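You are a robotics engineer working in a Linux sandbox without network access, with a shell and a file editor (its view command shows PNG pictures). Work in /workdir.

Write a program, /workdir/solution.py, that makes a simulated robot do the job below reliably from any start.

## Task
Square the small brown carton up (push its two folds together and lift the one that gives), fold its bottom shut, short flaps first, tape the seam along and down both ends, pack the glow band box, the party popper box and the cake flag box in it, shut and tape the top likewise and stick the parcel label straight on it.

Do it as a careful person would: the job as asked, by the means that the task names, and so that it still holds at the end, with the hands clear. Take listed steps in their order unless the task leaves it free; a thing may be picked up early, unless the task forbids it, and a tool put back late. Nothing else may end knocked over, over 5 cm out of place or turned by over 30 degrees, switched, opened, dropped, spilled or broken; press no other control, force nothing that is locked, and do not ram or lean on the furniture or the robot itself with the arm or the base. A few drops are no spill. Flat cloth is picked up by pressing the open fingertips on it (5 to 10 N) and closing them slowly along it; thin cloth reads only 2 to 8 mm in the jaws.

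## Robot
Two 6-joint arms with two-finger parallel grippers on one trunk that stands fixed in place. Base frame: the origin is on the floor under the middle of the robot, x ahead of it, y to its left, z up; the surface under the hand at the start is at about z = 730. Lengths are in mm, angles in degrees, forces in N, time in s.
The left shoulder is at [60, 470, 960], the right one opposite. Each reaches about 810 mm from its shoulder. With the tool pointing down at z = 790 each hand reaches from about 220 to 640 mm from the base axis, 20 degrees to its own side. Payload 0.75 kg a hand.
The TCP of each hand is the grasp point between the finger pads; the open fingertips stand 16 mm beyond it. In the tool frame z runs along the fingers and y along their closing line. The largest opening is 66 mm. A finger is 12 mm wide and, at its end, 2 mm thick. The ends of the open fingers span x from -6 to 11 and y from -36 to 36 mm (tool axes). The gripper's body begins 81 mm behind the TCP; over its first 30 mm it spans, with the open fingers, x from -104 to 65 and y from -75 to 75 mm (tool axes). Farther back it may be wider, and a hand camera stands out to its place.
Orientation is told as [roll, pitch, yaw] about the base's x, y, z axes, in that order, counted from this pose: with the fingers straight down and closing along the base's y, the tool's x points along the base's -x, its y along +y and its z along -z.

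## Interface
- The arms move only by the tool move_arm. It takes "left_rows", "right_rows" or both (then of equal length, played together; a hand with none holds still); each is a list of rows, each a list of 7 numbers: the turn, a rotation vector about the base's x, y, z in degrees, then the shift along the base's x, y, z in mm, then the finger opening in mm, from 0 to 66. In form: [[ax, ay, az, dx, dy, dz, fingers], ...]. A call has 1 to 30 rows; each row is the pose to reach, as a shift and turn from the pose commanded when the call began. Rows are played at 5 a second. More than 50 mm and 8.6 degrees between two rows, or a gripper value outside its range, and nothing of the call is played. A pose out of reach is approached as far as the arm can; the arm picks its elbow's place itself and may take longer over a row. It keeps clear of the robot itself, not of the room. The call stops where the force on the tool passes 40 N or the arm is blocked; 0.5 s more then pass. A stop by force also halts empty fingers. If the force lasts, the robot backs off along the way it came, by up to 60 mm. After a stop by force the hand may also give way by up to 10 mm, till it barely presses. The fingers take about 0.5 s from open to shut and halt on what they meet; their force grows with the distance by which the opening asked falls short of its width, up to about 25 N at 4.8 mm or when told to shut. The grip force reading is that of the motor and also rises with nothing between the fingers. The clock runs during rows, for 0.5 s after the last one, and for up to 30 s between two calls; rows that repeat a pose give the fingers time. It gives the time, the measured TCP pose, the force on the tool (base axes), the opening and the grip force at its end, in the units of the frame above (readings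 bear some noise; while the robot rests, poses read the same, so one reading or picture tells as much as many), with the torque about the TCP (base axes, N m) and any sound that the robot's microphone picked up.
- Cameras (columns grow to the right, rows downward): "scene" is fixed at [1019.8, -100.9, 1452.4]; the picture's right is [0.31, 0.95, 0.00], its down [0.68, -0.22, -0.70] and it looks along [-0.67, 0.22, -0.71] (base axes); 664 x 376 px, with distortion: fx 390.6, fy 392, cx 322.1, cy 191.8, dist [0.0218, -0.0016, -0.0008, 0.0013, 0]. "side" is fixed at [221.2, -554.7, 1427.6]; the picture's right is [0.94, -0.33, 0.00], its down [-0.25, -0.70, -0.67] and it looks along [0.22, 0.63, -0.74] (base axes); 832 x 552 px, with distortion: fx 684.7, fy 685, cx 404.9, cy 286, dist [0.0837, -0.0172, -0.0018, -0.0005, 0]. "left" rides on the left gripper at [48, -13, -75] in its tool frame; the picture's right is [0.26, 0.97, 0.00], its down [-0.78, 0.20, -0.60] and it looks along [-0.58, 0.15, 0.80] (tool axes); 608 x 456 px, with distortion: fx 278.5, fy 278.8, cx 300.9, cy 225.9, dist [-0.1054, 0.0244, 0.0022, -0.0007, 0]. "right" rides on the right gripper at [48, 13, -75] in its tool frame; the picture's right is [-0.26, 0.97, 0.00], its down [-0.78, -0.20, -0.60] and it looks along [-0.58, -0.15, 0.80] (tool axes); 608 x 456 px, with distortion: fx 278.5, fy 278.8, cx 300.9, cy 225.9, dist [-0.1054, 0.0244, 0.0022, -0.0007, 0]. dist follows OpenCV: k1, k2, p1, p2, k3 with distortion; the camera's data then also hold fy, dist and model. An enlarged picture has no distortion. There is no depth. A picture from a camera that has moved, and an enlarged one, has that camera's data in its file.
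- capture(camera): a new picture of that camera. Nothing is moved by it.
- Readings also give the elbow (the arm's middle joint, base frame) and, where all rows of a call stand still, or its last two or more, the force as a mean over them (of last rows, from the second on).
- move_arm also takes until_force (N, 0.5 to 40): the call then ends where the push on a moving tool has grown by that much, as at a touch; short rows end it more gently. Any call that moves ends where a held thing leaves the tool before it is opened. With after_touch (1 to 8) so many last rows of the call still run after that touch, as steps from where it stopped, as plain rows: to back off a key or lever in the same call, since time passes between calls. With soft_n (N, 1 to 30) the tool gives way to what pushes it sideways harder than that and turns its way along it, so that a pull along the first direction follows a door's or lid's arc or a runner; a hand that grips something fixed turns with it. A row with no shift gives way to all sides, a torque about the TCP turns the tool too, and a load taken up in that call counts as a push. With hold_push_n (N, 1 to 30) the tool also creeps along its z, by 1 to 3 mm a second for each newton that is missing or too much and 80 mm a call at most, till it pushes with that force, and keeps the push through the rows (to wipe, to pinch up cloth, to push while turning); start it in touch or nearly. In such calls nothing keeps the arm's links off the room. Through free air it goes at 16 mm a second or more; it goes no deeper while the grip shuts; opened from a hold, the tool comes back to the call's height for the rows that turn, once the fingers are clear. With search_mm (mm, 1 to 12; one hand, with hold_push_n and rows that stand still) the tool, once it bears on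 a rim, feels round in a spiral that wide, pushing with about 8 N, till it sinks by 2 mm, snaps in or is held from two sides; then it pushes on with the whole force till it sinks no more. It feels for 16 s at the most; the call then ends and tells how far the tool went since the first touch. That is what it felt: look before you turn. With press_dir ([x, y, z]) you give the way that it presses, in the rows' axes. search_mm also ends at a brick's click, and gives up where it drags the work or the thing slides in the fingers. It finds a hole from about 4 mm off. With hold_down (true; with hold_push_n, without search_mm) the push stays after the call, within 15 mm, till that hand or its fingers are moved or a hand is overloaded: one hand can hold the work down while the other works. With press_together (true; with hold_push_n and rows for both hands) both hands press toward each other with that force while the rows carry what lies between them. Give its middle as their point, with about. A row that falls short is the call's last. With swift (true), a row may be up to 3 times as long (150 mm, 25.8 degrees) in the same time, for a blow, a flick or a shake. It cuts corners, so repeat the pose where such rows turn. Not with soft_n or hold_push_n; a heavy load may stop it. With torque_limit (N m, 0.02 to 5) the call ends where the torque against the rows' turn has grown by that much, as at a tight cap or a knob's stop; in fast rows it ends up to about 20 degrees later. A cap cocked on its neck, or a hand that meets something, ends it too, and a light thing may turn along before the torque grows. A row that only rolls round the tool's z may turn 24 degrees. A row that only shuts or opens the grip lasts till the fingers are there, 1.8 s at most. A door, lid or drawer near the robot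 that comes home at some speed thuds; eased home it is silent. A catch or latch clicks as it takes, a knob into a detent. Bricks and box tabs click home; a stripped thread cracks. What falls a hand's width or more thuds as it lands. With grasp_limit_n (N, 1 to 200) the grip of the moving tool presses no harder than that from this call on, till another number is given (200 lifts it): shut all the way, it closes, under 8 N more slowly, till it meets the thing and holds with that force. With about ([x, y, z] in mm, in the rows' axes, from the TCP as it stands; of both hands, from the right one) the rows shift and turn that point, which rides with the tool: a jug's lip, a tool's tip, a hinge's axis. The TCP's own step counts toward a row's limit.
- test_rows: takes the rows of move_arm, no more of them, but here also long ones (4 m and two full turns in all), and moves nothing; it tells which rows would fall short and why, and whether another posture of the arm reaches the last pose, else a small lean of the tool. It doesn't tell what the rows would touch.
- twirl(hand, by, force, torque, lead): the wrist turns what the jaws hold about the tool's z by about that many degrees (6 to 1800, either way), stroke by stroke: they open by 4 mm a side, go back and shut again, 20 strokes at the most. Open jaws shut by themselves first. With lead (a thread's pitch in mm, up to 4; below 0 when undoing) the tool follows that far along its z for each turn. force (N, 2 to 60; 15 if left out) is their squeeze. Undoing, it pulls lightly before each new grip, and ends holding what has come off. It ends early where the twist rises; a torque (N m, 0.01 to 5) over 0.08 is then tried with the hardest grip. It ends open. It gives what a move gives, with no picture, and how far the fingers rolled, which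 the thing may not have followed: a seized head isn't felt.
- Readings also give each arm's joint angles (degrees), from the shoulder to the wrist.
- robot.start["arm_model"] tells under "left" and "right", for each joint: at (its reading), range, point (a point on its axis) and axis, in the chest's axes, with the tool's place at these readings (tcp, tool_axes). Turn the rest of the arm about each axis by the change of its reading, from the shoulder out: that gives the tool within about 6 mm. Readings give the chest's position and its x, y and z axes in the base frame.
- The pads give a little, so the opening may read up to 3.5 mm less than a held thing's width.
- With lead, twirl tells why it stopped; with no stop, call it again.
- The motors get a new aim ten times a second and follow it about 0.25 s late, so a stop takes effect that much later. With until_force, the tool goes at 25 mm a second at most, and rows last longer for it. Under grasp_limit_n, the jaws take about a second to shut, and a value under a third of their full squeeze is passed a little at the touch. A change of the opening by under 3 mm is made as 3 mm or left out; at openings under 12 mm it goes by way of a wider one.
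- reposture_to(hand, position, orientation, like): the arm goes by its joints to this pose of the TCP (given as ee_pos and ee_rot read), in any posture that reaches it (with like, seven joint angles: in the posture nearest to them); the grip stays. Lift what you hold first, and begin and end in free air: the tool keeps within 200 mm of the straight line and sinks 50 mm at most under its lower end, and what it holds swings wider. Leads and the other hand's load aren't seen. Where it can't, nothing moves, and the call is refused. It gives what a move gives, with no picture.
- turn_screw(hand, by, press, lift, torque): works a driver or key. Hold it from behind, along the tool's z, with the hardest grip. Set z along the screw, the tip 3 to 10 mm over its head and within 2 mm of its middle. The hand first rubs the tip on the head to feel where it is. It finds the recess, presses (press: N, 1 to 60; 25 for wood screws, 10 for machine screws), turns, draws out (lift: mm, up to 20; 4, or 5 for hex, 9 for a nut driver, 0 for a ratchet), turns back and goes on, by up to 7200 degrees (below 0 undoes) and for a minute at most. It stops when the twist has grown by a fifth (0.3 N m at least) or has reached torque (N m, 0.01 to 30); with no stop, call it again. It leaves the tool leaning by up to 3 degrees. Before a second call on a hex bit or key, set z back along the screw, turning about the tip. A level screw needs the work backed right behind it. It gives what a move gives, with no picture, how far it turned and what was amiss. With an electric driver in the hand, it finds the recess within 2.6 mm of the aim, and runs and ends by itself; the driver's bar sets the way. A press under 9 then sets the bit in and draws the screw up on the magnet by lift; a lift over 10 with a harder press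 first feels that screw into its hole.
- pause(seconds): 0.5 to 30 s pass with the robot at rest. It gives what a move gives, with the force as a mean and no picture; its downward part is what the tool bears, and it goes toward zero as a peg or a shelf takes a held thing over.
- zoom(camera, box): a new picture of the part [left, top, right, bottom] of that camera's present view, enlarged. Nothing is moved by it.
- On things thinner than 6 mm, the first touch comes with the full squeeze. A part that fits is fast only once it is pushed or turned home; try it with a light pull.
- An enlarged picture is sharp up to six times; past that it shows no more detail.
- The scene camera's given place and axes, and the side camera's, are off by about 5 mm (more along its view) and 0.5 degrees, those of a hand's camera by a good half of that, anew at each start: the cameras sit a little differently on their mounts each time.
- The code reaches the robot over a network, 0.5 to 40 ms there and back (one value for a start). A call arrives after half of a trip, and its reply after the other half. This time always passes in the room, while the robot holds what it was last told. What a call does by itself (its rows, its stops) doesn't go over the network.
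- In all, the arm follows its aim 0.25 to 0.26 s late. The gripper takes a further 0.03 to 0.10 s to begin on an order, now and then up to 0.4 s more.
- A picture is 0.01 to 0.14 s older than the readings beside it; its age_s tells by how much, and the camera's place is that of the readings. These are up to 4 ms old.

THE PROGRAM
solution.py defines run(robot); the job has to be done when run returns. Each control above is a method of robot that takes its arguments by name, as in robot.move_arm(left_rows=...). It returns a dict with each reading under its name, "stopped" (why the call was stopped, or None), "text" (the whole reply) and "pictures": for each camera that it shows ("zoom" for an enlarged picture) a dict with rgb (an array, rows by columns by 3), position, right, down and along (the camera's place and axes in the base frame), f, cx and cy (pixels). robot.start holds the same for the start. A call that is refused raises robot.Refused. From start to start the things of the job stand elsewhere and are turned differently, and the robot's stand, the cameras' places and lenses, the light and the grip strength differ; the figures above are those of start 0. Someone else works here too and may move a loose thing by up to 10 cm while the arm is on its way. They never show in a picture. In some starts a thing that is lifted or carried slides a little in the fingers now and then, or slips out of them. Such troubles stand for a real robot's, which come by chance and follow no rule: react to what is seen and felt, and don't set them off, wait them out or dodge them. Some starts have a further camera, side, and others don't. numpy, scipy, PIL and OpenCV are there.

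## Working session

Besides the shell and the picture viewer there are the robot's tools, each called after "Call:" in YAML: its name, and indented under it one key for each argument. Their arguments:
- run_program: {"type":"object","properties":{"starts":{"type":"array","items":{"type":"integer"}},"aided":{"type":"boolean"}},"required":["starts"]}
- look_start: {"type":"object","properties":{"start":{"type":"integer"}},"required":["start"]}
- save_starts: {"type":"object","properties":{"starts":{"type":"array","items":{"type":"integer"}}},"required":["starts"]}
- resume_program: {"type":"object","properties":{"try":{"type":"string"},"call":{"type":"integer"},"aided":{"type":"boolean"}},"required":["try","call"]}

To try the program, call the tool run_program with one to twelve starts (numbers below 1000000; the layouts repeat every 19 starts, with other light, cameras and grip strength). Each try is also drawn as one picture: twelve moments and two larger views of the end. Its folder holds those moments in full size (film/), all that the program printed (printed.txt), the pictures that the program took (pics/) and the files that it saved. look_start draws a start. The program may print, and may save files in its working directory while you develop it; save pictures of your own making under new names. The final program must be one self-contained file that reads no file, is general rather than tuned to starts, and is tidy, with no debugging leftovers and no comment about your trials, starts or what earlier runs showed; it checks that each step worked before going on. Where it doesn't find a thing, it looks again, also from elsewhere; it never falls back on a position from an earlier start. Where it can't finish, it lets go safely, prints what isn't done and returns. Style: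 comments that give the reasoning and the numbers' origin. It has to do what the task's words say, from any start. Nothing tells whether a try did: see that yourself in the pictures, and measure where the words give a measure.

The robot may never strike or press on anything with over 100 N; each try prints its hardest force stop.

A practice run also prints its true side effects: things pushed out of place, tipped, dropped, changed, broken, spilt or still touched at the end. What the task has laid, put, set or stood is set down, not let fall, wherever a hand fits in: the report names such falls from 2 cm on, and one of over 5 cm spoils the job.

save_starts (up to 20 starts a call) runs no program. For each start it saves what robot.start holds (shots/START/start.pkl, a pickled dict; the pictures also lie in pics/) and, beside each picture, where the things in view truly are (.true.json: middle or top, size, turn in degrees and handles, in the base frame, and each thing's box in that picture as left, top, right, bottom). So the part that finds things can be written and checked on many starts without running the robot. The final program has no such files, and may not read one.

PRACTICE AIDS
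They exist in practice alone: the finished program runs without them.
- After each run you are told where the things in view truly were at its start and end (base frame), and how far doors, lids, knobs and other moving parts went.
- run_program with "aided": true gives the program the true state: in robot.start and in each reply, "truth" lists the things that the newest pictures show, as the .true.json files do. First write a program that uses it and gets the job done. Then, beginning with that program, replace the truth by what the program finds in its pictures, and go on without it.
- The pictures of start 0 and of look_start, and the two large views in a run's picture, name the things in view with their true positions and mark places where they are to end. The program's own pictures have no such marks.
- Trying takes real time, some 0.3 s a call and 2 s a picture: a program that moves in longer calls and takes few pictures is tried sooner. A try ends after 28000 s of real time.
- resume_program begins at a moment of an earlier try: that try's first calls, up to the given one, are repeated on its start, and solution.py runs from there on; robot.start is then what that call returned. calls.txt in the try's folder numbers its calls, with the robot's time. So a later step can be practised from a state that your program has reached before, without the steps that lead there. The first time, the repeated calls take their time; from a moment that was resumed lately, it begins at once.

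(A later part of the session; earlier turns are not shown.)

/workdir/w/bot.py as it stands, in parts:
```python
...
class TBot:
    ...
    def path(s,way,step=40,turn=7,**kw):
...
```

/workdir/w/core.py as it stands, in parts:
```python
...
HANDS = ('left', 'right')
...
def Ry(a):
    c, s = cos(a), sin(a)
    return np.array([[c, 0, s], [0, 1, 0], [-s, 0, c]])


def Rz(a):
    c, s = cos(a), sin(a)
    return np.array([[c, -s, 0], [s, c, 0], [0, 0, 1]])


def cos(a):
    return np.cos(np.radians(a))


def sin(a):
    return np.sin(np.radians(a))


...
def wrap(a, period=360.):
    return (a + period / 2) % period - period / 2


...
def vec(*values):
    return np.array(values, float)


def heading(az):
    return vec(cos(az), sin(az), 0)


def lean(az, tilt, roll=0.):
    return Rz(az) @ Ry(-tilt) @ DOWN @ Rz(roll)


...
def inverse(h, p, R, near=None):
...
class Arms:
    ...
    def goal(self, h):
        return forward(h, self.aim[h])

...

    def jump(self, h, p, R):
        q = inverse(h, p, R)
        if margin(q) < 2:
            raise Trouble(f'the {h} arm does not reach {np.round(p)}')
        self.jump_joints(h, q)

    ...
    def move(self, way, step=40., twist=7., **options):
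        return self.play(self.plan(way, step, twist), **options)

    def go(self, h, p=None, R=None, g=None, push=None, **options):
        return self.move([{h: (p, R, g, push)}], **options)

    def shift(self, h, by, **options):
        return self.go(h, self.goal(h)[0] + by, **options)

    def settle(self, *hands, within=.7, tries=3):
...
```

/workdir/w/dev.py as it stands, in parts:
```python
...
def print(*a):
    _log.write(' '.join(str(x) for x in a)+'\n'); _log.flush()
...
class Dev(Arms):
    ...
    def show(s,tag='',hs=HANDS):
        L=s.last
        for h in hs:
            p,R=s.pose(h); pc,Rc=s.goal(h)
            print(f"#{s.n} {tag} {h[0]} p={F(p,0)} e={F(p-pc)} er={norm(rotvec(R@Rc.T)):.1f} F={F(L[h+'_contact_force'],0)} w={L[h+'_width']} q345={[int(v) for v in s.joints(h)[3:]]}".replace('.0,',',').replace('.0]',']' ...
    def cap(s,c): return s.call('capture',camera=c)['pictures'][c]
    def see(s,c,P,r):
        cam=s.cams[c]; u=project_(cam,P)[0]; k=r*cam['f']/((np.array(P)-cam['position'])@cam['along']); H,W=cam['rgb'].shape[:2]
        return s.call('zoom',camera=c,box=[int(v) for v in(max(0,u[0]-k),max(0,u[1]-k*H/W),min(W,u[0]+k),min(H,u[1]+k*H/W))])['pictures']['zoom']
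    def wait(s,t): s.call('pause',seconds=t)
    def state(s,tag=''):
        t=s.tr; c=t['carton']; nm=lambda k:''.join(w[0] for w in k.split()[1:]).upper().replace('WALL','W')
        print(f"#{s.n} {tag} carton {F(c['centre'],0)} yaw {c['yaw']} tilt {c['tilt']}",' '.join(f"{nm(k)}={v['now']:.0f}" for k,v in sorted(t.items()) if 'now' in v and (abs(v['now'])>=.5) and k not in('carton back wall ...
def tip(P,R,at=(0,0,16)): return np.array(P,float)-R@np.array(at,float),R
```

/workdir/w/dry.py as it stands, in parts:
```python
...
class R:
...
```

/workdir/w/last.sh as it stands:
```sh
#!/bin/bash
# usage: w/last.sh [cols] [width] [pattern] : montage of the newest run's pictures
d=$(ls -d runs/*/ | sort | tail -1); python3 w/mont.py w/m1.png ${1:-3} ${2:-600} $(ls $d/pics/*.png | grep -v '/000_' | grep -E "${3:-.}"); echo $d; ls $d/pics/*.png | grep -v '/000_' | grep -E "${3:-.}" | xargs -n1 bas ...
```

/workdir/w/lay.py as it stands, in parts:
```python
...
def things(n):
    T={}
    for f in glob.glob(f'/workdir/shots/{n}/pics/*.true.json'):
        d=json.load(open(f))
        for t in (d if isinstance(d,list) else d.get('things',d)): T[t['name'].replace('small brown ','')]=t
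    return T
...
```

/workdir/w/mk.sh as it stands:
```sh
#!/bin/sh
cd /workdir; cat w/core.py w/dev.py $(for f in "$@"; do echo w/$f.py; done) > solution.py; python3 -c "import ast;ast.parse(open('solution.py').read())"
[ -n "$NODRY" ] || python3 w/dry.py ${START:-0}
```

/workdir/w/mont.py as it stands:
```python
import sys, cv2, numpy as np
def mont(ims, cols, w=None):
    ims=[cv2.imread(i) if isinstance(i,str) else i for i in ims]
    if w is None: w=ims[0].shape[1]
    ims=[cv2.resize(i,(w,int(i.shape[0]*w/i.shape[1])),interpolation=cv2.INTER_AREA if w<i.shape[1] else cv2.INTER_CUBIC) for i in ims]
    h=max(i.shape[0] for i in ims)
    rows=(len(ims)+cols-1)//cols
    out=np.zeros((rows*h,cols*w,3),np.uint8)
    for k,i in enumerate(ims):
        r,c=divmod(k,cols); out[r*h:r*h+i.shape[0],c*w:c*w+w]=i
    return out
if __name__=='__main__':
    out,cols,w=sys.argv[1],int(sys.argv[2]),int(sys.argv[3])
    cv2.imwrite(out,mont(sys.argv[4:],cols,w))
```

```bash
cd /workdir; cat w/e11.py; echo ------; cat w/e13.py; echo -----; cat w/e14.py; echo ----; cat w/dry.py; echo; cat w/lay.py; ls runs; cat runs/022_start0/log.txt
```

```text
def drag(b,C0,az0,C1,az1):
    def at(k,z):
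        az=az0+k*(az1-az0); u=heading(az); C=C0+k*(C1-C0)
        return {'left':(*tip(C+60*u+(9+z)*Z,lean(az+180,0)),50),'right':(*tip(C-190*u+(13+z)*Z,lean(az,0)),50)}
    for h in HANDS: b.jump(h,*at(0,100)[h][:2])
    b.move([at(0,20)]); b.move([at(0,-8)],step=10); b.show('press')
    b.move([at(k,-8) for k in(.25,.5,.75,1)],step=10); b.show('dragged'); b.move([at(1,50)]); b.cap('scene'); b.state()
def run(robot):
    b=Dev(robot); drag(b,vec(415,80,730),69,vec(390,105,730),90)
    t=b.tr['carton']; az=t['yaw']+180; u=heading(az); B0=vec(*t['centre'][:2],730)+110*u; T=(-5,0,16)
    def st(t): b.see('scene',vec(400,0,800),300); b.state(t); b.show(t)
    def at(a,sq,lift=0,back=0):
        B=B0+np.interp(a,[15,70],[0,-100])*u
        ll=np.interp(a,[35,100],[20,62]); lr=np.interp(a,[20,80],[16,55])
        C=B-220*u+150*(-cos(a)*u+sin(a)*Z)+3.5*Z-3.5*sin(a)*u
        d=np.interp(a,[15,45,90],[4,22,45]); f=min(107-lr,max(a,1))if 107-lr<a else 107-lr
        C=C+d*(cos(f)*u-sin(f)*Z)
        return {'left':(*tip(B+(5+lift+np.interp(a,[35,100],[0,12]))*Z+(3.5*sin(a)-sq*.55)*u,lean(az+180,ll),T),50),'right':(*tip(C+lift*Z+(sq*.45-back)*u,lean(az,lr),T),50)}
    b.move([at(2,-24,45)]); b.move([at(2,-24,15)]); b.move([at(2,-24,1),at(2,0)],step=5); st('touch')
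    b.move([at(2,30)],step=4); st('sq')
    for a,s in((7,30),(9,36),(14,34),(20,25)): b.move([at(a,s)],step=4); st(a)
    if b.tr['carton right wall']['now']<10: return
    b.move([at(a,s) for a,s in((25,15),(30,10),(35,6),(40,4),(45,2))],step=8); st(45)
    b.move([at(a,0) for a in(50,55,60,65,70)],step=8); st(70)
    b.move([at(a,0) for a in(75,80,85,90)],step=8); st(90)
    for k in(15,30,45): b.move([at(90,0,0,k)],step=8); b.wait(2); st(f'back{k}')
------
def run(robot):
    b=Dev(robot,resume=('019_start0',7)); T=(-5,0,16); ll,lr,zr=20,22,7.3
    t=b.tr['carton']; az=t['yaw']+180; u=heading(az); B0=vec(*t['centre'][:2],730)+110*u; dz={h:0 for h in HANDS}
    def st(t): b.see('scene',vec(400,0,800),300); b.state(t); b.show(t)
    def at(a,gap,f=0,zl=0,zr=zr,back=0):
        B=B0+np.interp(a,[15,75],[0,-100])*u; l=np.interp(a,[45,100],[ll,60]); w=-cos(a)*u+sin(a)*Z
        C=B-220*u+150*w+(zr-5.2)*Z; d=min(a,45)
        return {'left':(*tip(B+(gap+3.5*sin(a))*u+(12*sin(l)+zl+dz['left'])*Z,lean(az+180,l),T),50,-f*cos(d)*u),'right':(*tip(C-(gap+back)*u+dz['right']*Z,lean(az,lr),T),50,f*(cos(d)*u-sin(d)*Z))}
    b.move([at(2,12,0,26,30)]); b.move([at(2,12,0,-3,12*sin(lr)-3)],step=8)
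    dz={h:b.error(h)[2]-3 for h in HANDS}; print('dz',F(list(dz.values())))
    b.move([at(2,16,0,4,zr+4),at(2,7,0,.3)],step=5); b.settle(*HANDS)
    b.move([at(2,-2,3,.3)],step=3); b.show('touch')
    b.move([at(2,-2,16,.3),at(7,-2,20,.3)],step=3); st(6)
    b.move([at(a,-2,f,.3) for a,f in((10,20),(15,20),(20,19))],step=5); st(20)
    if b.tr['carton right wall']['now']<10: return
    b.move([at(a,-2,f,1) for a,f in((25,18),(30,17),(35,15),(40,13),(45,12))],step=8); st(45)
    b.move([at(a,-2,10,1) for a in(50,55,60,65,70)],step=8); st(70)
    b.move([at(a,-2,8,1) for a in(75,80,85,90)],step=8); st(90)
    for a in(80,70,60): b.move([{'right':(at(90,-2,0,1)['right'][0]+150*(-cos(a)*u+(sin(a)-1)*Z),None,None,0*u)}],step=8); b.wait(2); st(f'back{a}')
-----
def run(robot):
    b=Dev(robot,resume=('022_start0',24)); u=heading(88); p,R=b.goal('right'); T=vec(-5,0,16); P=p+R@T-150*Z
    def at(a,f,th,l=22,up=0): return {'right':(*tip(P+150*(-cos(a)*u+sin(a)*Z)+up*Z,lean(88,l),T),None,f*(sin(th)*u-cos(th)*Z))}
    def st(t): b.see('scene',vec(400,60,800),300); b.state(t); b.show(t,['right'])
    b.move([at(95,10,30),at(102,13,12)],step=8); st(102)
    L=b.goal('left')[0]; b.go('left',L+15*u+10*Z,push=0*u,step=8); b.go('left',L+130*u+130*Z); st('left gone')
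    b.move([at(110,12,10),at(120,10,8,18)],step=8); st(120)
    b.move([at(130,9,8,15),at(138,8,8,12)],step=8); st(138)
    b.move([at(a,f,8,l) for a,f,l in((130,6,14),(120,5,16),(110,4,18),(100,3,20),(92,1,22))],step=8); st(92)
    b.move([at(80,0,0,up=15)],step=8); st('off'); b.wait(20); st('wait')
----
"""kinematic dry run of solution.py: python3 w/dry.py [start]"""
import sys,pickle,os,json,glob,numpy as np,traceback
os.chdir('/tmp'); src=open('/workdir/solution.py').read(); G={}; exec(compile(src,'solution.py','exec'),G)
from scipy.spatial.transform import Rotation as Ro
n=int(sys.argv[1]) if len(sys.argv)>1 else 0
sys.path.insert(0,'/workdir/w'); import lay
class R:
    class Refused(Exception): pass
    def __init__(s):
        s.start=pickle.load(open(f'/workdir/shots/{n}/start.pkl','rb')); s.start['truth']=[dict(t) for t in lay.things(n).values()]
        s.q={h:np.delete(np.array(s.start[h+'_joint angles'],float),2) for h in G['HANDS']}; s.w={h:66 for h in s.q}; s.calls=0; s.sing={}
    def rep(s):
        r=dict(s.start,stopped=None,text='',truth=[]); s.calls+=1
        for h,q in s.q.items():
            if s.b is not None: q=s.b.aim[h]-s.b.offset[h]
            p,T=G['forward'](h,q); r.update({h+'_ee_pos':p,h+'_ee_rot':Ro.from_matrix(T@G['DOWN']).as_euler('xyz',degrees=True),h+'_joint angles':np.insert(q,2,0),h+'_width':round(s.b.grip[h],1)})
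        return r
    def move_arm(s,**k): return s.rep()
    pause=move_arm
    def reposture_to(s,hand,like,**k): s.b.aim[hand]=np.delete(like,2)+s.b.offset[hand]; return s.rep()
    def capture(s,camera): return s.rep()
    def zoom(s,camera,box): r=s.rep(); r['pictures']={'zoom':s.start['pictures'][camera]}; return r
r=R(); A=G['Arms']; init=A.__init__; play=A.play; quiet=len(sys.argv)<3
def i2(self,*a,**k): r.b=self; init(self,*a,**k)
def p2(self,rows,**k):
    for h in rows[0]:
        Q=np.array([x[h][0] for x in rows]); m=np.abs(Q[:,4]).min(); mg=min(G['margin'](q) for q in Q)
        if m<18 or mg<5: print(f'  call {getattr(self,"n",0)+1} {h}: |q4| {m:.0f} margin {mg:.0f}',np.round(Q[-1]))
    return play(self,rows,**k)
A.__init__=i2; A.play=p2
if quiet: G['print']=lambda *a:None
try: G['run'](r); print('dry ok',r.calls)
except Exception: print(''.join(traceback.format_exc().splitlines(True)[-9:]))

import json,glob,numpy as np,cv2
def things(n):
    T={}
    for f in glob.glob(f'/workdir/shots/{n}/pics/*.true.json'):
        d=json.load(open(f))
        for t in (d if isinstance(d,list) else d.get('things',d)): T[t['name'].replace('small brown ','')]=t
    return T
def rect(t,size=None,off=(0,0)):
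    a=np.radians(t['yaw']); R=np.array([[np.cos(a),-np.sin(a)],[np.sin(a),np.cos(a)]]); s=np.array(size or t['size'][:2])/2
    return np.array([t['centre'][:2]+R@(s*k+off) for k in([1,1],[1,-1],[-1,-1],[-1,1])])
if __name__=='__main__':
    im=np.full((650,1300,3),255,np.uint8); P=lambda p:np.int32(np.c_[650-p[:,1],750-p[:,0]])
    for x in range(100,800,100): cv2.line(im,(0,750-x),(1300,750-x),(220,220,220)); cv2.putText(im,str(x),(0,750-x),0,.4,(0,0,0))
    for y in range(-600,700,100): cv2.line(im,(650-y,0),(650-y,650),(220,220,220)); cv2.putText(im,str(y),(650-y,12),0,.4,(0,0,0))
    col={'carton':(60,120,180),'glow band box':(0,160,0),'party popper box':(200,0,0),'cake flag box':(200,100,255),'label feeder':(0,0,0),'order board':(160,160,160),'tape gun board':(160,160,160),'red tape gun':(0,0,255)}
    names=set()
    for n in range(19):
        T=things(n); names|=set(T)
        for k,c in col.items():
            if k in T: cv2.polylines(im,[P(rect(T[k],(370,245),(75,0)) if k=='carton' else rect(T[k]))],True,c)
    cv2.imwrite('/workdir/w/m1.png',im); print([n for n in names if 'carton' not in n])
002_start4
003_start0
004_start0
005_start0
006_start0
007_start0
008_start0
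009_start0
010_start0
011_start0
011_start7
012_start0
013_start0
014_start0
015_start0
016_start0
017_start0
018_start0
019_start0
020_start0
021_start0
022_start0
023_start0
024_start0
dz [1.4, 1.9]
#14 touch l p=[400,223,749] e=[0.1,0.7,-0.5] er=0.5 F=[-7,6,5] w=50.2 q345=[35,31,-93]
#14 touch r p=[386,-164,752] e=[-0.8,0.4,-0.3] er=0.5 F=[-8,-8,4] w=50.0 q345=[38,29,-84]
#16 6 carton [397.0, 106.0, 733.0] yaw -92.0 tilt 0 LW=5 RW=5
#16 6 l p=[401,221,750] e=[1,-1.4,1] er=0.4 F=[-1,17,-3] w=50.0 q345=[36,31,-94]
#16 6 r p=[386,-165,759] e=[-0.2,-1.5,-5.9] er=1.2 F=[-1,-18,-7] w=50.0 q345=[35,30,-81]
#18 20 carton [397.0, 101.0, 732.0] yaw -92.0 tilt 0 LW=17 RW=17
#18 20 l p=[401,217,749] e=[1.5,1.7,-0.6] er=0.3 F=[-7,19,4] w=50.0 q345=[35,31,-92]
#18 20 r p=[385,-164,793] e=[-1.7,0.2,-5.4] er=0.8 F=[8,-6,-4] w=50.0 q345=[32,34,-77]
#20 45 carton [396.0, 60.0, 732.0] yaw -92.0 tilt 0 LW=42 RW=42
#20 45 l p=[400,177,749] e=[1.6,2.4,-1.2] er=0.3 F=[-8,12,4] w=50.0 q345=[33,32,-85]
#20 45 r p=[386,-172,850] e=[-0.7,-1.8,-3.1] er=1.0 F=[-3,-7,-3] w=50.0 q345=[26,42,-70]
#22 70 carton [394.0, 20.0, 734.0] yaw -91.0 tilt 1 LW=69 RW=69
#22 70 l p=[397,141,749] e=[0,3.4,-0.6] er=0.5 F=[0,5,6] w=50.0 q345=[71,34,-121]
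#22 70 r p=[385,-158,888] e=[-2,-0.6,0.5] er=0.2 F=[-1,-6,-2] w=50.0 q345=[23,47,-66]
#24 90 carton [393.0, 10.0, 735.0] yaw -91.0 tilt 2 LW=92 RW=92
#24 90 l p=[397,133,748] e=[-0.3,2.2,-0.1] er=0.3 F=[2,4,4] w=50.0 q345=[92,45,-145]
#24 90 r p=[386,-111,900] e=[-2.1,3.2,3.4] er=0.2 F=[-8,-8,5] w=49.8 q345=[21,49,-58]
#27 back80 carton [392.0, 10.0, 735.0] yaw -91.0 tilt 2 LW=80 RW=80
#27 back80 l p=[396,133,747] e=[-0.8,1.9,-0.2] er=0.2 F=[1,2,6] w=50.2 q345=[93,45,-145]
#27 back80 r p=[388,-142,897] e=[0.2,-1.2,2.2] er=0.3 F=[7,4,0] w=50.0 q345=[22,48,-63]
#30 back70 carton [392.0, 10.0, 735.0] yaw -92.0 tilt 2 LW=70 RW=70
#30 back70 l p=[396,133,747] e=[-0.8,1.9,-0.2] er=0.1 F=[0,2,5] w=50.2 q345=[92,46,-145]
#30 back70 r p=[387,-168,888] e=[-0.1,-2.4,0.6] er=0.5 F=[8,4,-1] w=50.0 q345=[24,47,-67]
#33 back60 carton [392.0, 10.0, 735.0] yaw -92.0 tilt 2 LW=59 RW=59
#33 back60 l p=[396,133,747] e=[-0.8,1.9,-0.2] er=0.1 F=[1,3,6] w=50.2 q345=[92,46,-145]
#33 back60 r p=[386,-192,877] e=[0,-2.4,-0.2] er=0.4 F=[9,4,-2] w=50.0 q345=[25,45,-72]
```

View /workdir/start0/pics/000_scene.png

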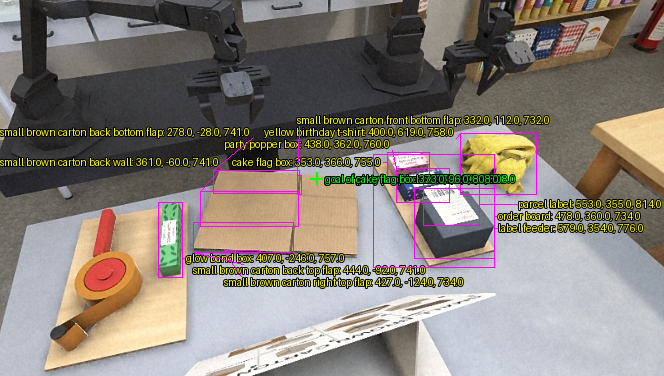

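View /workdir/start0/pics/000_side.png

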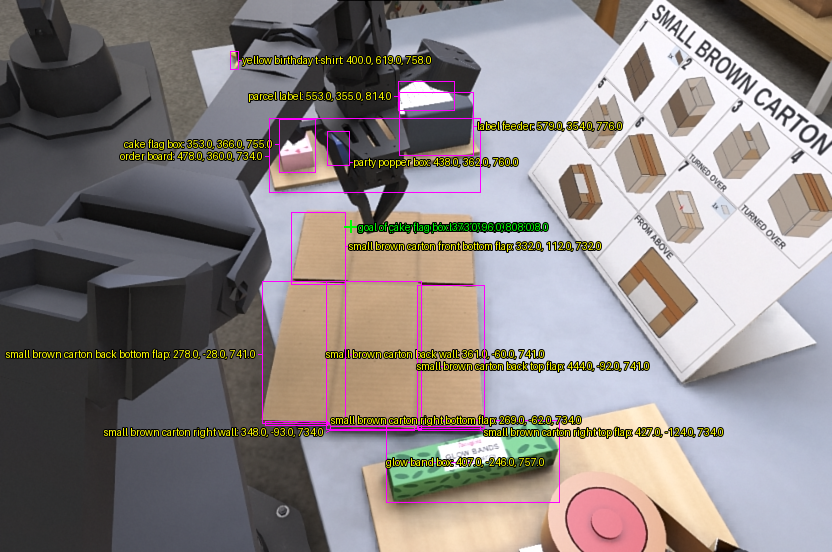

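```bash
cd /workdir; python3 -c "
import sys; sys.path.insert(0,'w'); import lay,json
T=lay.things(0)
for k,t in T.items(): print(json.dumps({a:b for a,b in t.items() if a!='box'}))
" | cut -c1-420; ls runs/024_start0 runs/024_start0/*/; cat runs/024_start0/log.txt; cat runs/024_start0/printed.txt | tail -30
```

```text
{"name": "small brown carton", "centre": [415.0, 80.0, 732.0], "size": [220.0, 101.0, 4.0], "yaw": -111.0, "tilt": 0, "foot_top_z": [730.0, 733.0]}
{"name": "glow band box", "centre": [407.0, -246.0, 757.0], "size": [180.0, 36.0, 36.0], "yaw": -5.0, "tilt": 0, "foot_top_z": [739.0, 775.0]}
{"name": "small brown carton inside", "top": [373.0, 96.0, 808.0], "size": [208.0, 138.0], "yaw": -111.0}
{"name": "party popper box", "centre": [438.0, 362.0, 760.0], "size": [110.0, 52.0, 42.0], "yaw": -93.0, "tilt": 0, "foot_top_z": [739.0, 781.0]}
{"name": "cake flag box", "centre": [353.0, 366.0, 755.0], "size": [95.0, 50.0, 32.0], "yaw": -93.0, "tilt": 0, "foot_top_z": [739.0, 771.0]}
{"name": "parcel label", "centre": [553.0, 355.0, 814.0], "size": [76.0, 114.0, 0.0], "yaw": -93.0, "tilt": 0, "foot_top_z": [813.0, 815.0]}
{"name": "small brown carton back wall", "centre": [361.0, -60.0, 741.0], "moves": "turns", "axis": [-0.93, 0.36, 0.0], "pivot": [321.0, -163.0, 739.0], "now": 178.0, "shut_open": [90.0, 0.0]}
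{"name": "small brown carton right wall", "centre": [348.0, -93.0, 734.0], "moves": "turns", "axis": [-0.93, 0.36, 0.0], "pivot": [375.0, -23.0, 733.0], "now": 2.0, "shut_open": [90.0, 0.0]}
{"name": "small brown carton back bottom flap", "centre": [278.0, -28.0, 741.0], "handles": [[237.0, -51.0, 741.0]], "moves": "turns", "axis": [-0.36, -0.93, 0.0], "pivot": [314.0, -42.0, 741.0], "now": 0.0, "shut_open": [90.0, 0.0]}
{"name": "small brown carton back top flap", "centre": [444.0, -92.0, 741.0], "handles": [[472.0, -103.0, 741.0]], "moves": "turns", "axis": [0.36, 0.93, 0.0], "pivot": [408.0, -78.0, 741.0], "now": 0.0, "shut_open": [90.0, 0.0]}
{"name": "small brown carton right bottom flap", "centre": [269.0, -62.0, 734.0], "handles": [[250.0, -29.0, 734.0]], "moves": "turns", "axis": [0.36, 0.93, -0.03], "pivot": [305.0, -76.0, 734.0], "now": -0.0, "shut_open": [90.0, 0.0]}
{"name": "small brown carton right top flap", "centre": [427.0, -124.0, 734.0], "handles": [[455.0, -134.0, 734.0]], "moves": "turns", "axis": [-0.36, -0.93, 0.03], "pivot": [392.0, -110.0, 734.0], "now": -0.0, "shut_open": [90.0, 0.0]}
{"name": "order board", "centre": [478.0, 360.0, 734.0], "size": [160.0, 340.0, 9.0], "yaw": -93.0, "tilt": 0, "foot_top_z": [730.0, 739.0]}
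{"name": "label feeder", "centre": [579.0, 354.0, 776.0], "size": [120.0, 118.0, 75.0], "yaw": -93.0, "tilt": 0, "foot_top_z": [739.0, 814.0]}
{"name": "yellow birthday t-shirt", "centre": [400.0, 619.0, 758.0], "corners": [[385.0, 508.0, 741.0], [517.0, 571.0, 738.0], [405.0, 718.0, 768.0], [309.0, 697.0, 743.0]], "top_z": 803.0, "own_corners": [[337.0, 637.0, 732.0], [366.0, 550.0, 732.0], [396.0, 523.0, 731.0], [356.0, 701.0, 731.0]], "lies_open": 0.2, "neck": [500.0, 598.0, 732.0]}
{"name": "small brown carton front bottom flap", "centre": [332.0, 112.0, 732.0], "handles": [[317.0, 156.0, 732.0]], "moves": "turns", "axis": [0.36, 0.93, 0.0], "pivot": [368.0, 98.0, 732.0], "now": 0.0, "shut_open": [90.0, 0.0]}
runs/024_start0:
calls.txt
film
film.png
log.txt
pics
printed.txt
solution.py
state.pkl

runs/024_start0/film/:
00_9s.png
01_14s.png
02_14s.png
03_20s.png
04_26s.png
05_26s.png
06_33s.png
07_33s.png
08_41s.png
09_63s.png
10_63s.png
11_63s.png

runs/024_start0/pics/:
031_zoom.json
031_zoom.png
033_zoom.json
033_zoom.png
037_zoom.json
037_zoom.png
039_zoom.json
039_zoom.png
041_zoom.json
041_zoom.png
044_zoom.json
044_zoom.png
046_zoom.json
046_zoom.png
049_zoom.json
049_zoom.png
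#26 102 carton [393.0, 10.0, 736.0] yaw -91.0 tilt 2 LW=102 RW=102
#26 102 r p=[388,-86,899] e=[-1.8,-2.2,4.8] er=0.3 F=[-11,-15,14] w=49.5 q345=[19,50,-55]
#29 left gone carton [393.0, 9.0, 732.0] yaw -91.0 tilt 0 LW=102 RW=102
#29 left gone r p=[387,-81,897] e=[-2.4,2.3,3.7] er=0.5 F=[-4,-3,13] w=50.0 q345=[19,50,-54]
#31 120 carton [395.0, 124.0, 732.0] yaw -91.0 tilt 0 LW=74 RW=74
#31 120 r p=[387,-43,867] e=[-3.7,-4.2,-11] er=1.8 F=[-9,-10,-0] w=50.0 q345=[13,55,-45]
#33 138 carton [397.0, 170.0, 732.0] yaw -92.0 tilt 0 LTF=1 LW=73 RW=73
#33 138 r p=[390,-5,841] e=[-2.4,-4.4,-8.3] er=1.4 F=[-10,-14,-0] w=50.0 q345=[7,63,-38]
#35 92 carton [397.0, 170.0, 732.0] yaw -92.0 tilt 0 LTF=1 LW=53 RW=53
#35 92 r p=[388,-111,894] e=[-0.3,-1.4,-3.3] er=0.6 F=[9,9,-1] w=50.0 q345=[20,49,-57]
#37 off carton [397.0, 170.0, 732.0] yaw -92.0 tilt 0 LTF=1 LW=53 RW=53
#37 off r p=[387,-141,909] e=[-0.1,-0.9,-0.7] er=0.5 F=[9,7,-3] w=50.0 q345=[21,51,-61]
#39 wait carton [397.0, 170.0, 732.0] yaw -92.0 tilt 0 LTF=1 LW=53 RW=53
#39 wait r p=[386,-143,911] e=[-1.5,-2.4,1.1] er=0.6 F=[3,2,-2] w=50.0 q345=[21,51,-61]
```

```bash
cd /workdir; cat > w/e15.py <<'E'
def run(robot):
    b=Dev(robot,resume=('022_start0',24)); u=heading(88); p,R=b.goal('right'); T=vec(-5,0,16); P=p+R@T-150*Z
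    def at(a,f,th,l=22,up=0): return {'right':(*tip(P+150*(-cos(a)*u+sin(a)*Z)+up*Z,lean(88,l),T),None,f*(sin(th)*u-cos(th)*Z))}
    def st(t): b.see('scene',vec(400,60,800),200); b.state(t); b.show(t,['right'])
    b.move([at(95,10,30),at(104,20,5)],step=8); st(104)
    L=b.goal('left')[0]; b.go('left',L+15*u+10*Z,push=0*u,step=8); b.go('left',L+130*u+130*Z); st('left gone')
    for a,f in((108,20),(112,19),(118,17),(126,14),(134,12),(140,10)):
        b.move([at(a,f,0,22-(a-104)*.5)],step=5); st(a)
        if b.tr['carton right wall']['now']<95: return
    b.move([at(a,f,0,l) for a,f,l in((130,7,9),(120,6,14),(110,5,18),(100,3,20),(92,1,22))],step=8); st(92)
    b.move([at(85,0,0,up=15)],step=8); st('off'); b.wait(20); st('wait')
E
w/mk.sh e15
```

```text
dry ok 7
```

Call:
resume_program:
  try: "022_start0"
  call: 24
  aided: true

```text
start 0: the program ran to its end; ended at 67 s after 23 calls; force stops 0; side effects: none; picture: runs/025_start0/film.png
truly, at the start (base frame, mm): small brown carton middle [415.0, 80.0, 732.0], turned -111.0 degrees; glow band box middle [407.0, -246.0, 757.0], turned -5.0 degrees; small brown carton inside top [373.0, 96.0, 808.0], turned -111.0 degrees; party popper box middle [438.0, 362.0, 760.0], turned -93.0 degrees; cake flag box middle [353.0, 366.0, 755.0], turned -93.0 degrees; parcel label middle [553.0, 355.0, 814.0], turned -93.0 degrees; small brown carton back wall middle [361.0, -60.0, 741.0], turned to 178.0 degrees (shut 90.0, open 0.0); small brown carton right wall middle [348.0, -93.0, 734.0], turned to 2.0 degrees (shut 90.0, open 0.0); small brown carton back bottom flap middle [278.0, -28.0, 741.0], turned to 0.0 degrees (shut 90.0, open 0.0); small brown carton back top flap middle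 [444.0, -92.0, 741.0], turned to 0.0 degrees (shut 90.0, open 0.0); small brown carton right bottom flap middle [269.0, -62.0, 734.0], turned to -0.0 degrees (shut 90.0, open 0.0); small brown carton right top flap middle [427.0, -124.0, 734.0], turned to -0.0 degrees (shut 90.0, open 0.0); order board middle [478.0, 360.0, 734.0], turned -93.0 degrees; label feeder middle [579.0, 354.0, 776.0], turned -93.0 degrees; yellow birthday t-shirt middle [400.0, 619.0, 758.0], its own corners (two of the hem, then the upper outer ends) [[337.0, 637.0, 732.0], [366.0, 550.0, 732.0], [396.0, 523.0, 731.0], [356.0, 701.0, 731.0]], the middle of its top edge [500.0, 598.0, 732.0], 20% lying open; small brown carton front bottom flap middle [332.0, 112.0, 732.0], turned to 0.0 degrees (shut 90.0, open 0.0)
truly, at the end (base frame, mm): small brown carton middle [396.0, -9.0, 732.0], turned -92.0 degrees; glow band box middle [407.0, -246.0, 757.0], turned -5.0 degrees; party popper box middle [438.0, 362.0, 760.0], turned -93.0 degrees; cake flag box middle [353.0, 366.0, 755.0], turned -93.0 degrees; parcel label middle [553.0, 355.0, 814.0], turned -93.0 degrees; small brown carton right wall middle [393.0, -122.0, 809.0], turned to 89.2 degrees (shut 90.0, open 0.0); small brown carton back wall middle [396.0, -11.0, 885.0], turned to 90.8 degrees (shut 90.0, open 0.0); small brown carton right bottom flap middle [308.0, -119.0, 808.0], turned to -0.0 degrees (shut 90.0, open 0.0); small brown carton right top flap middle [478.0, -124.0, 808.0], turned to -0.0 degrees (shut 90.0, open 0.0); small brown carton back bottom flap middle [307.0, -9.0, 885.0], turned to 0.0 degrees (shut 90.0, open 0.0); small brown carton back top flap middle [484.0, -13.0, 885.0], turned to 0.0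 degrees (shut 90.0, open 0.0); small brown carton left wall middle [399.0, 102.0, 809.0], turned to 89.2 degrees (shut 90.0, open 0.0); order board middle [478.0, 360.0, 734.0], turned -93.0 degrees; small brown carton left bottom flap middle [314.0, 104.0, 809.0], turned to -0.0 degrees (shut 90.0, open 0.0); small brown carton left top flap middle [484.0, 100.0, 809.0], turned to -0.0 degrees (shut 90.0, open 0.0); small brown carton front bottom flap middle [307.0, -7.0, 732.0], turned to 0.2 degrees (shut 90.0, open 0.0)
truly, parts that move: small brown carton back wall turns from 90 (shut) to 0 (open) degrees: 178 at the start, 45 to 178 on the way, 90.8 at the end; small brown carton right wall turns from 90 (shut) to 0 (open) degrees: 2 at the start, 2 to 135 on the way, 89.2 at the end; small brown carton back bottom flap turns from 90 (shut) to 0 (open) degrees: 0 at the start, 0 to 0 on the way, 0 at the end; small brown carton back top flap turns from 90 (shut) to 0 (open) degrees: 0 at the start, 0 to 0 on the way, 0 at the end; small brown carton right bottom flap turns from 90 (shut) to 0 (open) degrees: -0 at the start, -0 to -0 on the way, -0 at the end; small brown carton right top flap turns from 90 (shut) to 0 (open) degrees: -0 at the start, -0 to -0 on the way, -0 at the end; small brown carton front bottom flap turns from 90 (shut) to 0 (open) degrees: 0 at the start, 0 to 0.2 on the way, 0.2 at the end; small brown carton left wall turns from 90 (shut) to 0 (open) degrees: 92.3 at the start, 89.2 to 135 on the way, 89.2 at the end
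```

```bash
cd /workdir; cat $(ls -d runs/*/ | sort | tail -1)log.txt; w/last.sh 4 400
```

```text
#26 104 carton [394.0, 10.0, 736.0] yaw -92.0 tilt 2 LW=103 RW=103
#26 104 r p=[388,-83,898] e=[-1.9,-4.7,5.6] er=0.5 F=[-13,-19,20] w=50.0 q345=[18,51,-53]
#29 left gone carton [393.0, 10.0, 732.0] yaw -91.0 tilt 0 LW=104 RW=104
#29 left gone r p=[387,-77,897] e=[-2.2,1,4.2] er=0.4 F=[-3,-2,17] w=50.0 q345=[19,50,-54]
#31 108 carton [393.0, 10.0, 732.0] yaw -91.0 tilt 0 LW=108 RW=108
#31 108 r p=[388,-67,894] e=[-2.2,1,3.9] er=0.7 F=[-5,-3,15] w=49.8 q345=[17,52,-50]
#33 112 carton [393.0, 9.0, 732.0] yaw -91.0 tilt 0 LW=112 RW=112
#33 112 r p=[388,-56,890] e=[-2.5,1.8,3.5] er=1.0 F=[-5,-3,13] w=49.8 q345=[14,54,-46]
#35 118 carton [390.0, -27.0, 732.0] yaw -92.0 tilt 0 LW=131 RW=131
#35 118 r p=[386,-49,866] e=[-5.1,-6.6,-14.2] er=2.3 F=[-9,-9,2] w=50.0 q345=[10,59,-43]
#37 126 carton [394.0, -18.0, 732.0] yaw -91.0 tilt 0 LW=135 RW=135
#37 126 r p=[390,-31,860] e=[-1.4,-7,-10.5] er=1.9 F=[-10,-13,2] w=50.0 q345=[6,64,-39]
#39 134 carton [398.0, 0.0, 732.0] yaw -92.0 tilt 0 LW=135 RW=135
#39 134 r p=[394,-12,860] e=[2,-5.5,2.4] er=1.1 F=[-10,-15,11] w=49.5 q345=[3,71,-35]
#41 140 carton [401.0, 10.0, 732.0] yaw -92.0 tilt 0 LW=135 RW=135
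#41 140 r p=[398,-1,859] e=[5.4,-5.4,13.4] er=0.6 F=[-9,-19,17] w=50.2 q345=[1,77,-34]
#43 92 carton [396.0, -9.0, 732.0] yaw -92.0 tilt 0 LW=100 RW=100
#43 92 r p=[389,-110,894] e=[0.6,-0.8,-3.1] er=0.8 F=[9,8,0] w=50.0 q345=[20,50,-58]
#45 off carton [396.0, -9.0, 732.0] yaw -92.0 tilt 0 LW=90 RW=90
#45 off r p=[388,-128,909] e=[0.6,-0.9,-2.4] er=0.6 F=[8,8,-2] w=50.0 q345=[21,51,-59]
#47 wait carton [396.0, -9.0, 732.0] yaw -92.0 tilt 0 LW=89 RW=89
#47 wait r p=[387,-130,911] e=[-0.7,-2.9,-0.8] er=0.7 F=[4,4,-3] w=50.0 q345=[21,51,-59]
runs/025_start0/
032_zoom.png 034_zoom.png 037_zoom.png 040_zoom.png 042_zoom.png 044_zoom.png 046_zoom.png 049_zoom.png 051_zoom.png 054_zoom.png 056_zoom.png 059_zoom.png 
```

```bash
cd /workdir
cat > /tmp/k1.py <<'E'
exec(open('/workdir/w/core.py').read())
for cx in (380,430,480):
  for z in (800,870,930):
    for th in (0,15,30,45,60):
        s=''
        for rho in (-90,-45,-20,0,20,45,90):
            R=Ry(rho)@lean(90,90-th); P=vec(cx,-114,z); q=inverse('right',P-16*R[:,2],R)
            s+=' | '+('      none     ' if q is None else f'{q[3]:4.0f} {q[4]:4.0f} {q[5]:4.0f} ')
        if z!=870 : print(cx,z,th,s)
E
python3 /tmp/k1.py
```

```text
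380 800 0  |  113   84  103  |  113   84  148  |  113   84  173  |  113   84 -167  |  113   84 -147  |  113   84 -122  |  113   84  -77 
380 800 15  |  134   86   94  |  126   72  144  |  116   68  175  |  108   68 -160  |  102   70 -137  |   96   76 -109  |   96   87  -67 
380 800 30  |  159   90   90  |  143   58  140  |  119   49  180  |   99   51 -147  |   86   59 -120  |   79   73  -94  |   83   95  -56 
380 800 45  | -174   92   90  |  166   42  130  |  116   28 -170  |   78   38 -124  |   65   54  -99  |   62   76  -79  |   74  105  -47 
380 800 60  | -148   88   89  | -157   28  104  |   70    9 -118  |   45   34  -88  |   43   58  -78  |   48   84  -67  |   71  119  -35 
380 930 0  |  111   79  118  |  111   79  163  |  111   79 -172  |  111   79 -152  |  111   79 -132  |  111   79 -107  |  111   79  -62 
380 930 15  |  132   74  107  |  119   61  163  |  107   60 -165  |  100   63 -140  |   95   68 -118  |   92   74  -93  |   95   86  -53 
380 930 30  |  157   72   97  |  129   41  162  |   97   41 -150  |   82   51 -120  |   75   62  -99  |   74   77  -78  |   84   96  -45 
380 930 45  | -174   72   88  |  148   18  150  |   68   27 -117  |   56   46  -94  |   55   64  -80  |   59   84  -65  |   77  108  -37 
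380 930 60  | -146   72   79  |  -98   11   43  |   19   28  -66  |   30   51  -68  |   38   72  -64  |   47   95  -55  |   74  121  -29 
430 800 0  |  109   82  111  |  109   82  156  |  109   82 -179  |  109   82 -159  |  109   82 -139  |  109   82 -114  |  109   82  -69 
430 800 15  |  129   81  101  |  120   69  151  |  110   66 -177  |  102   67 -152  |   96   70 -128  |   92   76 -101  |   93   88  -58 
430 800 30  |  153   83   93  |  135   54  146  |  110   48 -172  |   91   52 -139  |   79   62 -113  |   75   76  -87  |   82   97  -47 
430 800 45  |  178   85   90  |  156   38  136  |  101   28 -158  |   70   41 -116  |   60   59  -93  |   59   81  -73  |   77  110  -34 
430 800 60  | -156   84   87  | -166   23  108  |   55   14 -107  |   40   40  -85  |   40   64  -75  |   46   92  -61  |       none     
430 930 0  |  107   78  124  |  107   78  169  |  107   78 -166  |  107   78 -146  |  107   78 -126  |  107   78 -101  |  107   78  -56 
430 930 15  |  126   72  113  |  112   61  169  |  102   61 -158  |   95   64 -134  |   90   69 -112  |   88   76  -86  |   93   87  -46 
430 930 30  |  151   68  102  |  119   41  169  |   90   44 -144  |   77   54 -116  |   71   66  -94  |   72   80  -72  |   84   98  -37 
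430 930 45  |  178   67   91  |  129   19  166  |   63   31 -115  |   53   51  -92  |   52   69  -77  |   58   89  -60  |   79  111  -27 
430 930 60  | -154   68   80  |  -90    6   31  |   23   32  -72  |   30   56  -70  |   36   78  -63  |   47  103  -50  |       none     
480 800 0  |  106   81  119  |  106   81  164  |  106   81 -171  |  106   81 -151  |  106   81 -131  |  106   81 -106  |  106   81  -61 
480 800 15  |  125   77  108  |  114   66  159  |  104   65 -169  |   97   67 -144  |   92   71 -120  |   88   77  -92  |   92   89  -48 
480 800 30  |  148   77   98  |  126   51  154  |  101   47 -162  |   84   54 -130  |   74   65 -105  |   72   80  -78  |   83  100  -35 
480 800 45  |  172   78   92  |  145   34  145  |   88   30 -146  |   62   46 -109  |   55   65  -87  |   57   88  -64  |       none     
480 800 60  | -163   78   86  | -176   18  114  |   45   20 -100  |   37   46  -83  |   38   72  -72  |   48  109  -46  |       none     
480 930 0  |  104   78  131  |  104   78  176  |  104   78 -159  |  104   78 -139  |  104   78 -119  |  104   78  -94  |  104   78  -49 
480 930 15  |  122   69  120  |  107   61  176  |   97   62 -152  |   90   66 -127  |   87   71 -105  |   86   78  -79  |   91   88  -38 
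480 930 30  |  145   64  107  |  111   42  177  |   84   47 -138  |   72   58 -110  |   68   70  -89  |   70   84  -65  |   84  101  -28 
480 930 45  |  171   62   94  |  113   20  180  |   59   36 -111  |   50   56  -89  |   50   75  -73  |   58   96  -53  |       none     
480 930 60  | -161   63   81  |  -25    3  -38  |   24   37  -76  |   29   62  -70  |   36   86  -61  |       none      |       none     
```

```bash
cd /workdir; python3 - <<'E'
s=open('w/core.py').read()
s=s.replace('''    def jump(self, h, p, R):
        q = inverse(h, p, R)
''','''    def jump(self, h, p, R, flipped=False):
        q = inverse(h, p, R)
        if flipped and q is not None:
            q = wrap(q * vec(1, 1, 1, 1, -1, 1) + vec(0, 0, 0, 180, 0, 180))
''')
open('w/core.py','w').write(s)
E
cat > w/rl.py <<'E'
SIDE={'left':1,'right':-1}
def roll(b,c0,az0,c1,az1,off,th=32,f=8,top=915,st=None):
    """c0,c1: wall middles at start/end; off: clamp offset (x,z) at start"""
    def at(c,az,rho,gap,f=0,up=0):
        u=heading(az); M=Rz(az-90)@Ry(rho); out={}
        for h,s in SIDE.items():
            R=M@Ry(-45)@lean(-90*s,90-th)
            out[h]=(*tip(c+M@vec(off[0],s*(113.7+gap),off[1])+up*Z,R,(-4,0,16)),50,-s*f*u)
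        return out
    up=lambda c:vec(c[0],c[1],top)
    for h in HANDS: b.jump(h,*at(c0,az0,0,50,0,130)[h][:2],flipped=True)
    b.move([at(c0,az0,0,25,0,60),at(c0,az0,0,15)]); b.settle(*HANDS); b.move([at(c0,az0,0,0,f)],step=4); st('clamp')
    b.move([at(up(c0),az0,0,0,f)],step=20); st('up')
    b.move([at(up(c0+(c1-c0)*k),az0+(az1-az0)*k,90*k,0,f) for k in np.linspace(0,1,15)[1:]],step=20); st('rolled')
    b.move([at(c1+15*Z,az1,90,0,f)],step=20); b.move([at(c1-2*Z,az1,90,0,f)],step=4); st('down')
    b.move([at(c1-2*Z,az1,90,0,0),at(c1,az1,90,15)],step=5); b.move([at(c1,az1,90,45,0,40),at(c1,az1,90,50,0,150)]); st('off')
E
cat > w/e16.py <<'E'
def run(robot):
    b=Dev(robot,resume=('025_start0',47))
    def st(t): b.see('scene',vec(400,20,850),330); b.state(t); b.show(t)
    b.shift('right',vec(0,-40,60))
    roll(b,vec(396,-10,808.5),88,vec(400,20,857.5),90,(-15,25),st=st); b.cap('side')
E
w/mk.sh rl e16
```

```text
dry ok 17
```

Call:
resume_program:
  try: "025_start0"
  call: 47
  aided: true

```text
start 0: the program ran to its end; ended at 91 s after 20 calls; force stops 0; side effects: none; picture: runs/026_start0/film.png
truly, at the start (base frame, mm): small brown carton middle [415.0, 80.0, 732.0], turned -111.0 degrees; glow band box middle [407.0, -246.0, 757.0], turned -5.0 degrees; small brown carton inside top [373.0, 96.0, 808.0], turned -111.0 degrees; party popper box middle [438.0, 362.0, 760.0], turned -93.0 degrees; cake flag box middle [353.0, 366.0, 755.0], turned -93.0 degrees; parcel label middle [553.0, 355.0, 814.0], turned -93.0 degrees; small brown carton back wall middle [361.0, -60.0, 741.0], turned to 178.0 degrees (shut 90.0, open 0.0); small brown carton right wall middle [348.0, -93.0, 734.0], turned to 2.0 degrees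 (shut 90.0, open 0.0); small brown carton back bottom flap middle [278.0, -28.0, 741.0], turned to 0.0 degrees (shut 90.0, open 0.0); small brown carton back top flap middle [444.0, -92.0, 741.0], turned to 0.0 degrees (shut 90.0, open 0.0); small brown carton right bottom flap middle [269.0, -62.0, 734.0], turned to -0.0 degrees (shut 90.0, open 0.0); small brown carton right top flap middle [427.0, -124.0, 734.0], turned to -0.0 degrees (shut 90.0, open 0.0); order board middle [478.0, 360.0, 734.0], turned -93.0 degrees; label feeder middle [579.0, 354.0, 776.0], turned -93.0 degrees; yellow birthday t-shirt middle [400.0, 619.0, 758.0], its own corners (two of the hem, then the upper outer ends) [[337.0, 637.0, 732.0], [366.0, 550.0, 732.0], [396.0, 523.0, 731.0], [356.0, 701.0, 731.0]], the middle of its top edge [500.0, 598.0, 732.0], 20% lying open; small brown carton front bottom flap middle [332.0, 112.0, 732.0], turned to 0.0 degrees (shut 90.0, open 0.0)
truly, at the end (base frame, mm): small brown carton middle [396.0, -5.0, 732.0], turned -91.0 degrees; glow band box middle [407.0, -246.0, 757.0], turned -5.0 degrees; party popper box middle [438.0, 362.0, 760.0], turned -93.0 degrees; cake flag box middle [353.0, 366.0, 755.0], turned -93.0 degrees; parcel label middle [553.0, 355.0, 814.0], turned -93.0 degrees; small brown carton back wall middle [395.0, -49.0, 879.0], turned to 107.2 degrees (shut 90.0, open 0.0); small brown carton back top flap middle [484.0, -51.0, 879.0], turned to 0.0 degrees (shut 90.0, open 0.0); small brown carton back bottom flap middle [306.0, -47.0, 879.0], turned to 0.0 degrees (shut 90.0, open 0.0); small brown carton right wall middle [393.0, -139.0, 805.0], turned to 72.8 degrees (shut 90.0, open 0.0); small brown carton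 right top flap middle [478.0, -140.0, 805.0], turned to -0.0 degrees (shut 90.0, open 0.0); small brown carton left wall middle [397.0, 85.0, 806.0], turned to 72.8 degrees (shut 90.0, open 0.0); small brown carton right bottom flap middle [308.0, -137.0, 805.0], turned to -0.0 degrees (shut 90.0, open 0.0); small brown carton left top flap middle [482.0, 83.0, 806.0], turned to -0.0 degrees (shut 90.0, open 0.0); small brown carton left bottom flap middle [312.0, 86.0, 806.0], turned to -0.0 degrees (shut 90.0, open 0.0); label feeder middle [579.0, 354.0, 776.0], turned -93.0 degrees; order board middle [478.0, 360.0, 734.0], turned -93.0 degrees
truly, parts that move: small brown carton back wall turns from 90 (shut) to 0 (open) degrees: 178 at the start, 45 to 178 on the way, 107.2 at the end; small brown carton right wall turns from 90 (shut) to 0 (open) degrees: 2 at the start, 2 to 135 on the way, 72.8 at the end; small brown carton back bottom flap turns from 90 (shut) to 0 (open) degrees: 0 at the start, 0 to 0 on the way, 0 at the end; small brown carton back top flap turns from 90 (shut) to 0 (open) degrees: 0 at the start, 0 to 0 on the way, 0 at the end; small brown carton right bottom flap turns from 90 (shut) to 0 (open) degrees: -0 at the start, -0 to -0 on the way, -0 at the end; small brown carton right top flap turns from 90 (shut) to 0 (open) degrees: -0 at the start, -0 to -0 on the way, -0 at the end; small brown carton front bottom flap turns from 90 (shut) to 0 (open) degrees: 0 at the start, 0 to 0.2 on the way, 0.2 at the end; small brown carton left wall turns from 90 (shut) to 0 (open) degrees: 92.3 at the start, 72.8 to 135 on the way, 72.8 at the end
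```

```bash
cd /workdir; cat $(ls -d runs/*/ | sort | tail -1)log.txt; w/last.sh 3 500
```

```text
#56 clamp carton [396.0, -5.0, 732.0] yaw -91.0 tilt 0 LW=89 RW=89
#56 clamp l p=[380,120,835] e=[-1.6,0.4,-1.8] er=0.6 F=[-4,10,4] w=50.0 q345=[-40,-50,-34]
#56 clamp r p=[374,-138,838] e=[0.9,0.5,1.1] er=0.6 F=[-6,-12,4] w=50.0 q345=[-34,-52,-38]
#58 up carton [397.0, -4.0, 732.0] yaw -91.0 tilt 0 LW=89 RW=89
#58 up l p=[374,114,942] e=[-7.5,-5.6,-1.6] er=1.6 F=[0,2,-6] w=50.0 q345=[-56,-38,-13]
#58 up r p=[367,-132,946] e=[-6,6.2,2.1] er=1.3 F=[-1,-1,-7] w=50.0 q345=[-48,-36,-19]
#60 rolled carton [397.0, -4.0, 732.0] yaw -91.0 tilt 0 LW=89 RW=89
#60 rolled l p=[423,146,934] e=[-5.6,-3.8,-0] er=1.2 F=[-9,3,2] w=50.0 q345=[-111,-82,107]
#60 rolled r p=[425,-105,936] e=[-3.6,4,2.8] er=0.3 F=[-11,-4,1] w=50.0 q345=[-109,-78,110]
#63 down carton [397.0, -4.0, 734.0] yaw -91.0 tilt 3 FTF=3 LW=93 RW=93
#63 down l p=[422,146,873] e=[-6.1,-2.9,-1.4] er=1.1 F=[-2,1,3] w=50.0 q345=[-109,-79,99]
#63 down r p=[434,-98,917] e=[5.5,11.8,42.7] er=5.7 F=[-8,-3,27] w=46.8 q345=[-105,-77,102]
#66 off carton [396.0, -5.0, 732.0] yaw -91.0 tilt 0 FTF=4 LW=73 RW=73
#66 off l p=[423,202,1022] e=[-5.8,2.8,-4.1] er=1.4 F=[-0,-1,-5] w=50.0 q345=[-115,-92,115]
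#66 off r p=[429,-161,1024] e=[-0.1,-2.1,-2.1] er=1.0 F=[-2,1,-4] w=50.0 q345=[-113,-87,119]
runs/026_start0/
060_zoom.png 071_zoom.png 073_zoom.png 076_zoom.png 079_zoom.png 083_zoom.png 084_side.png 
```

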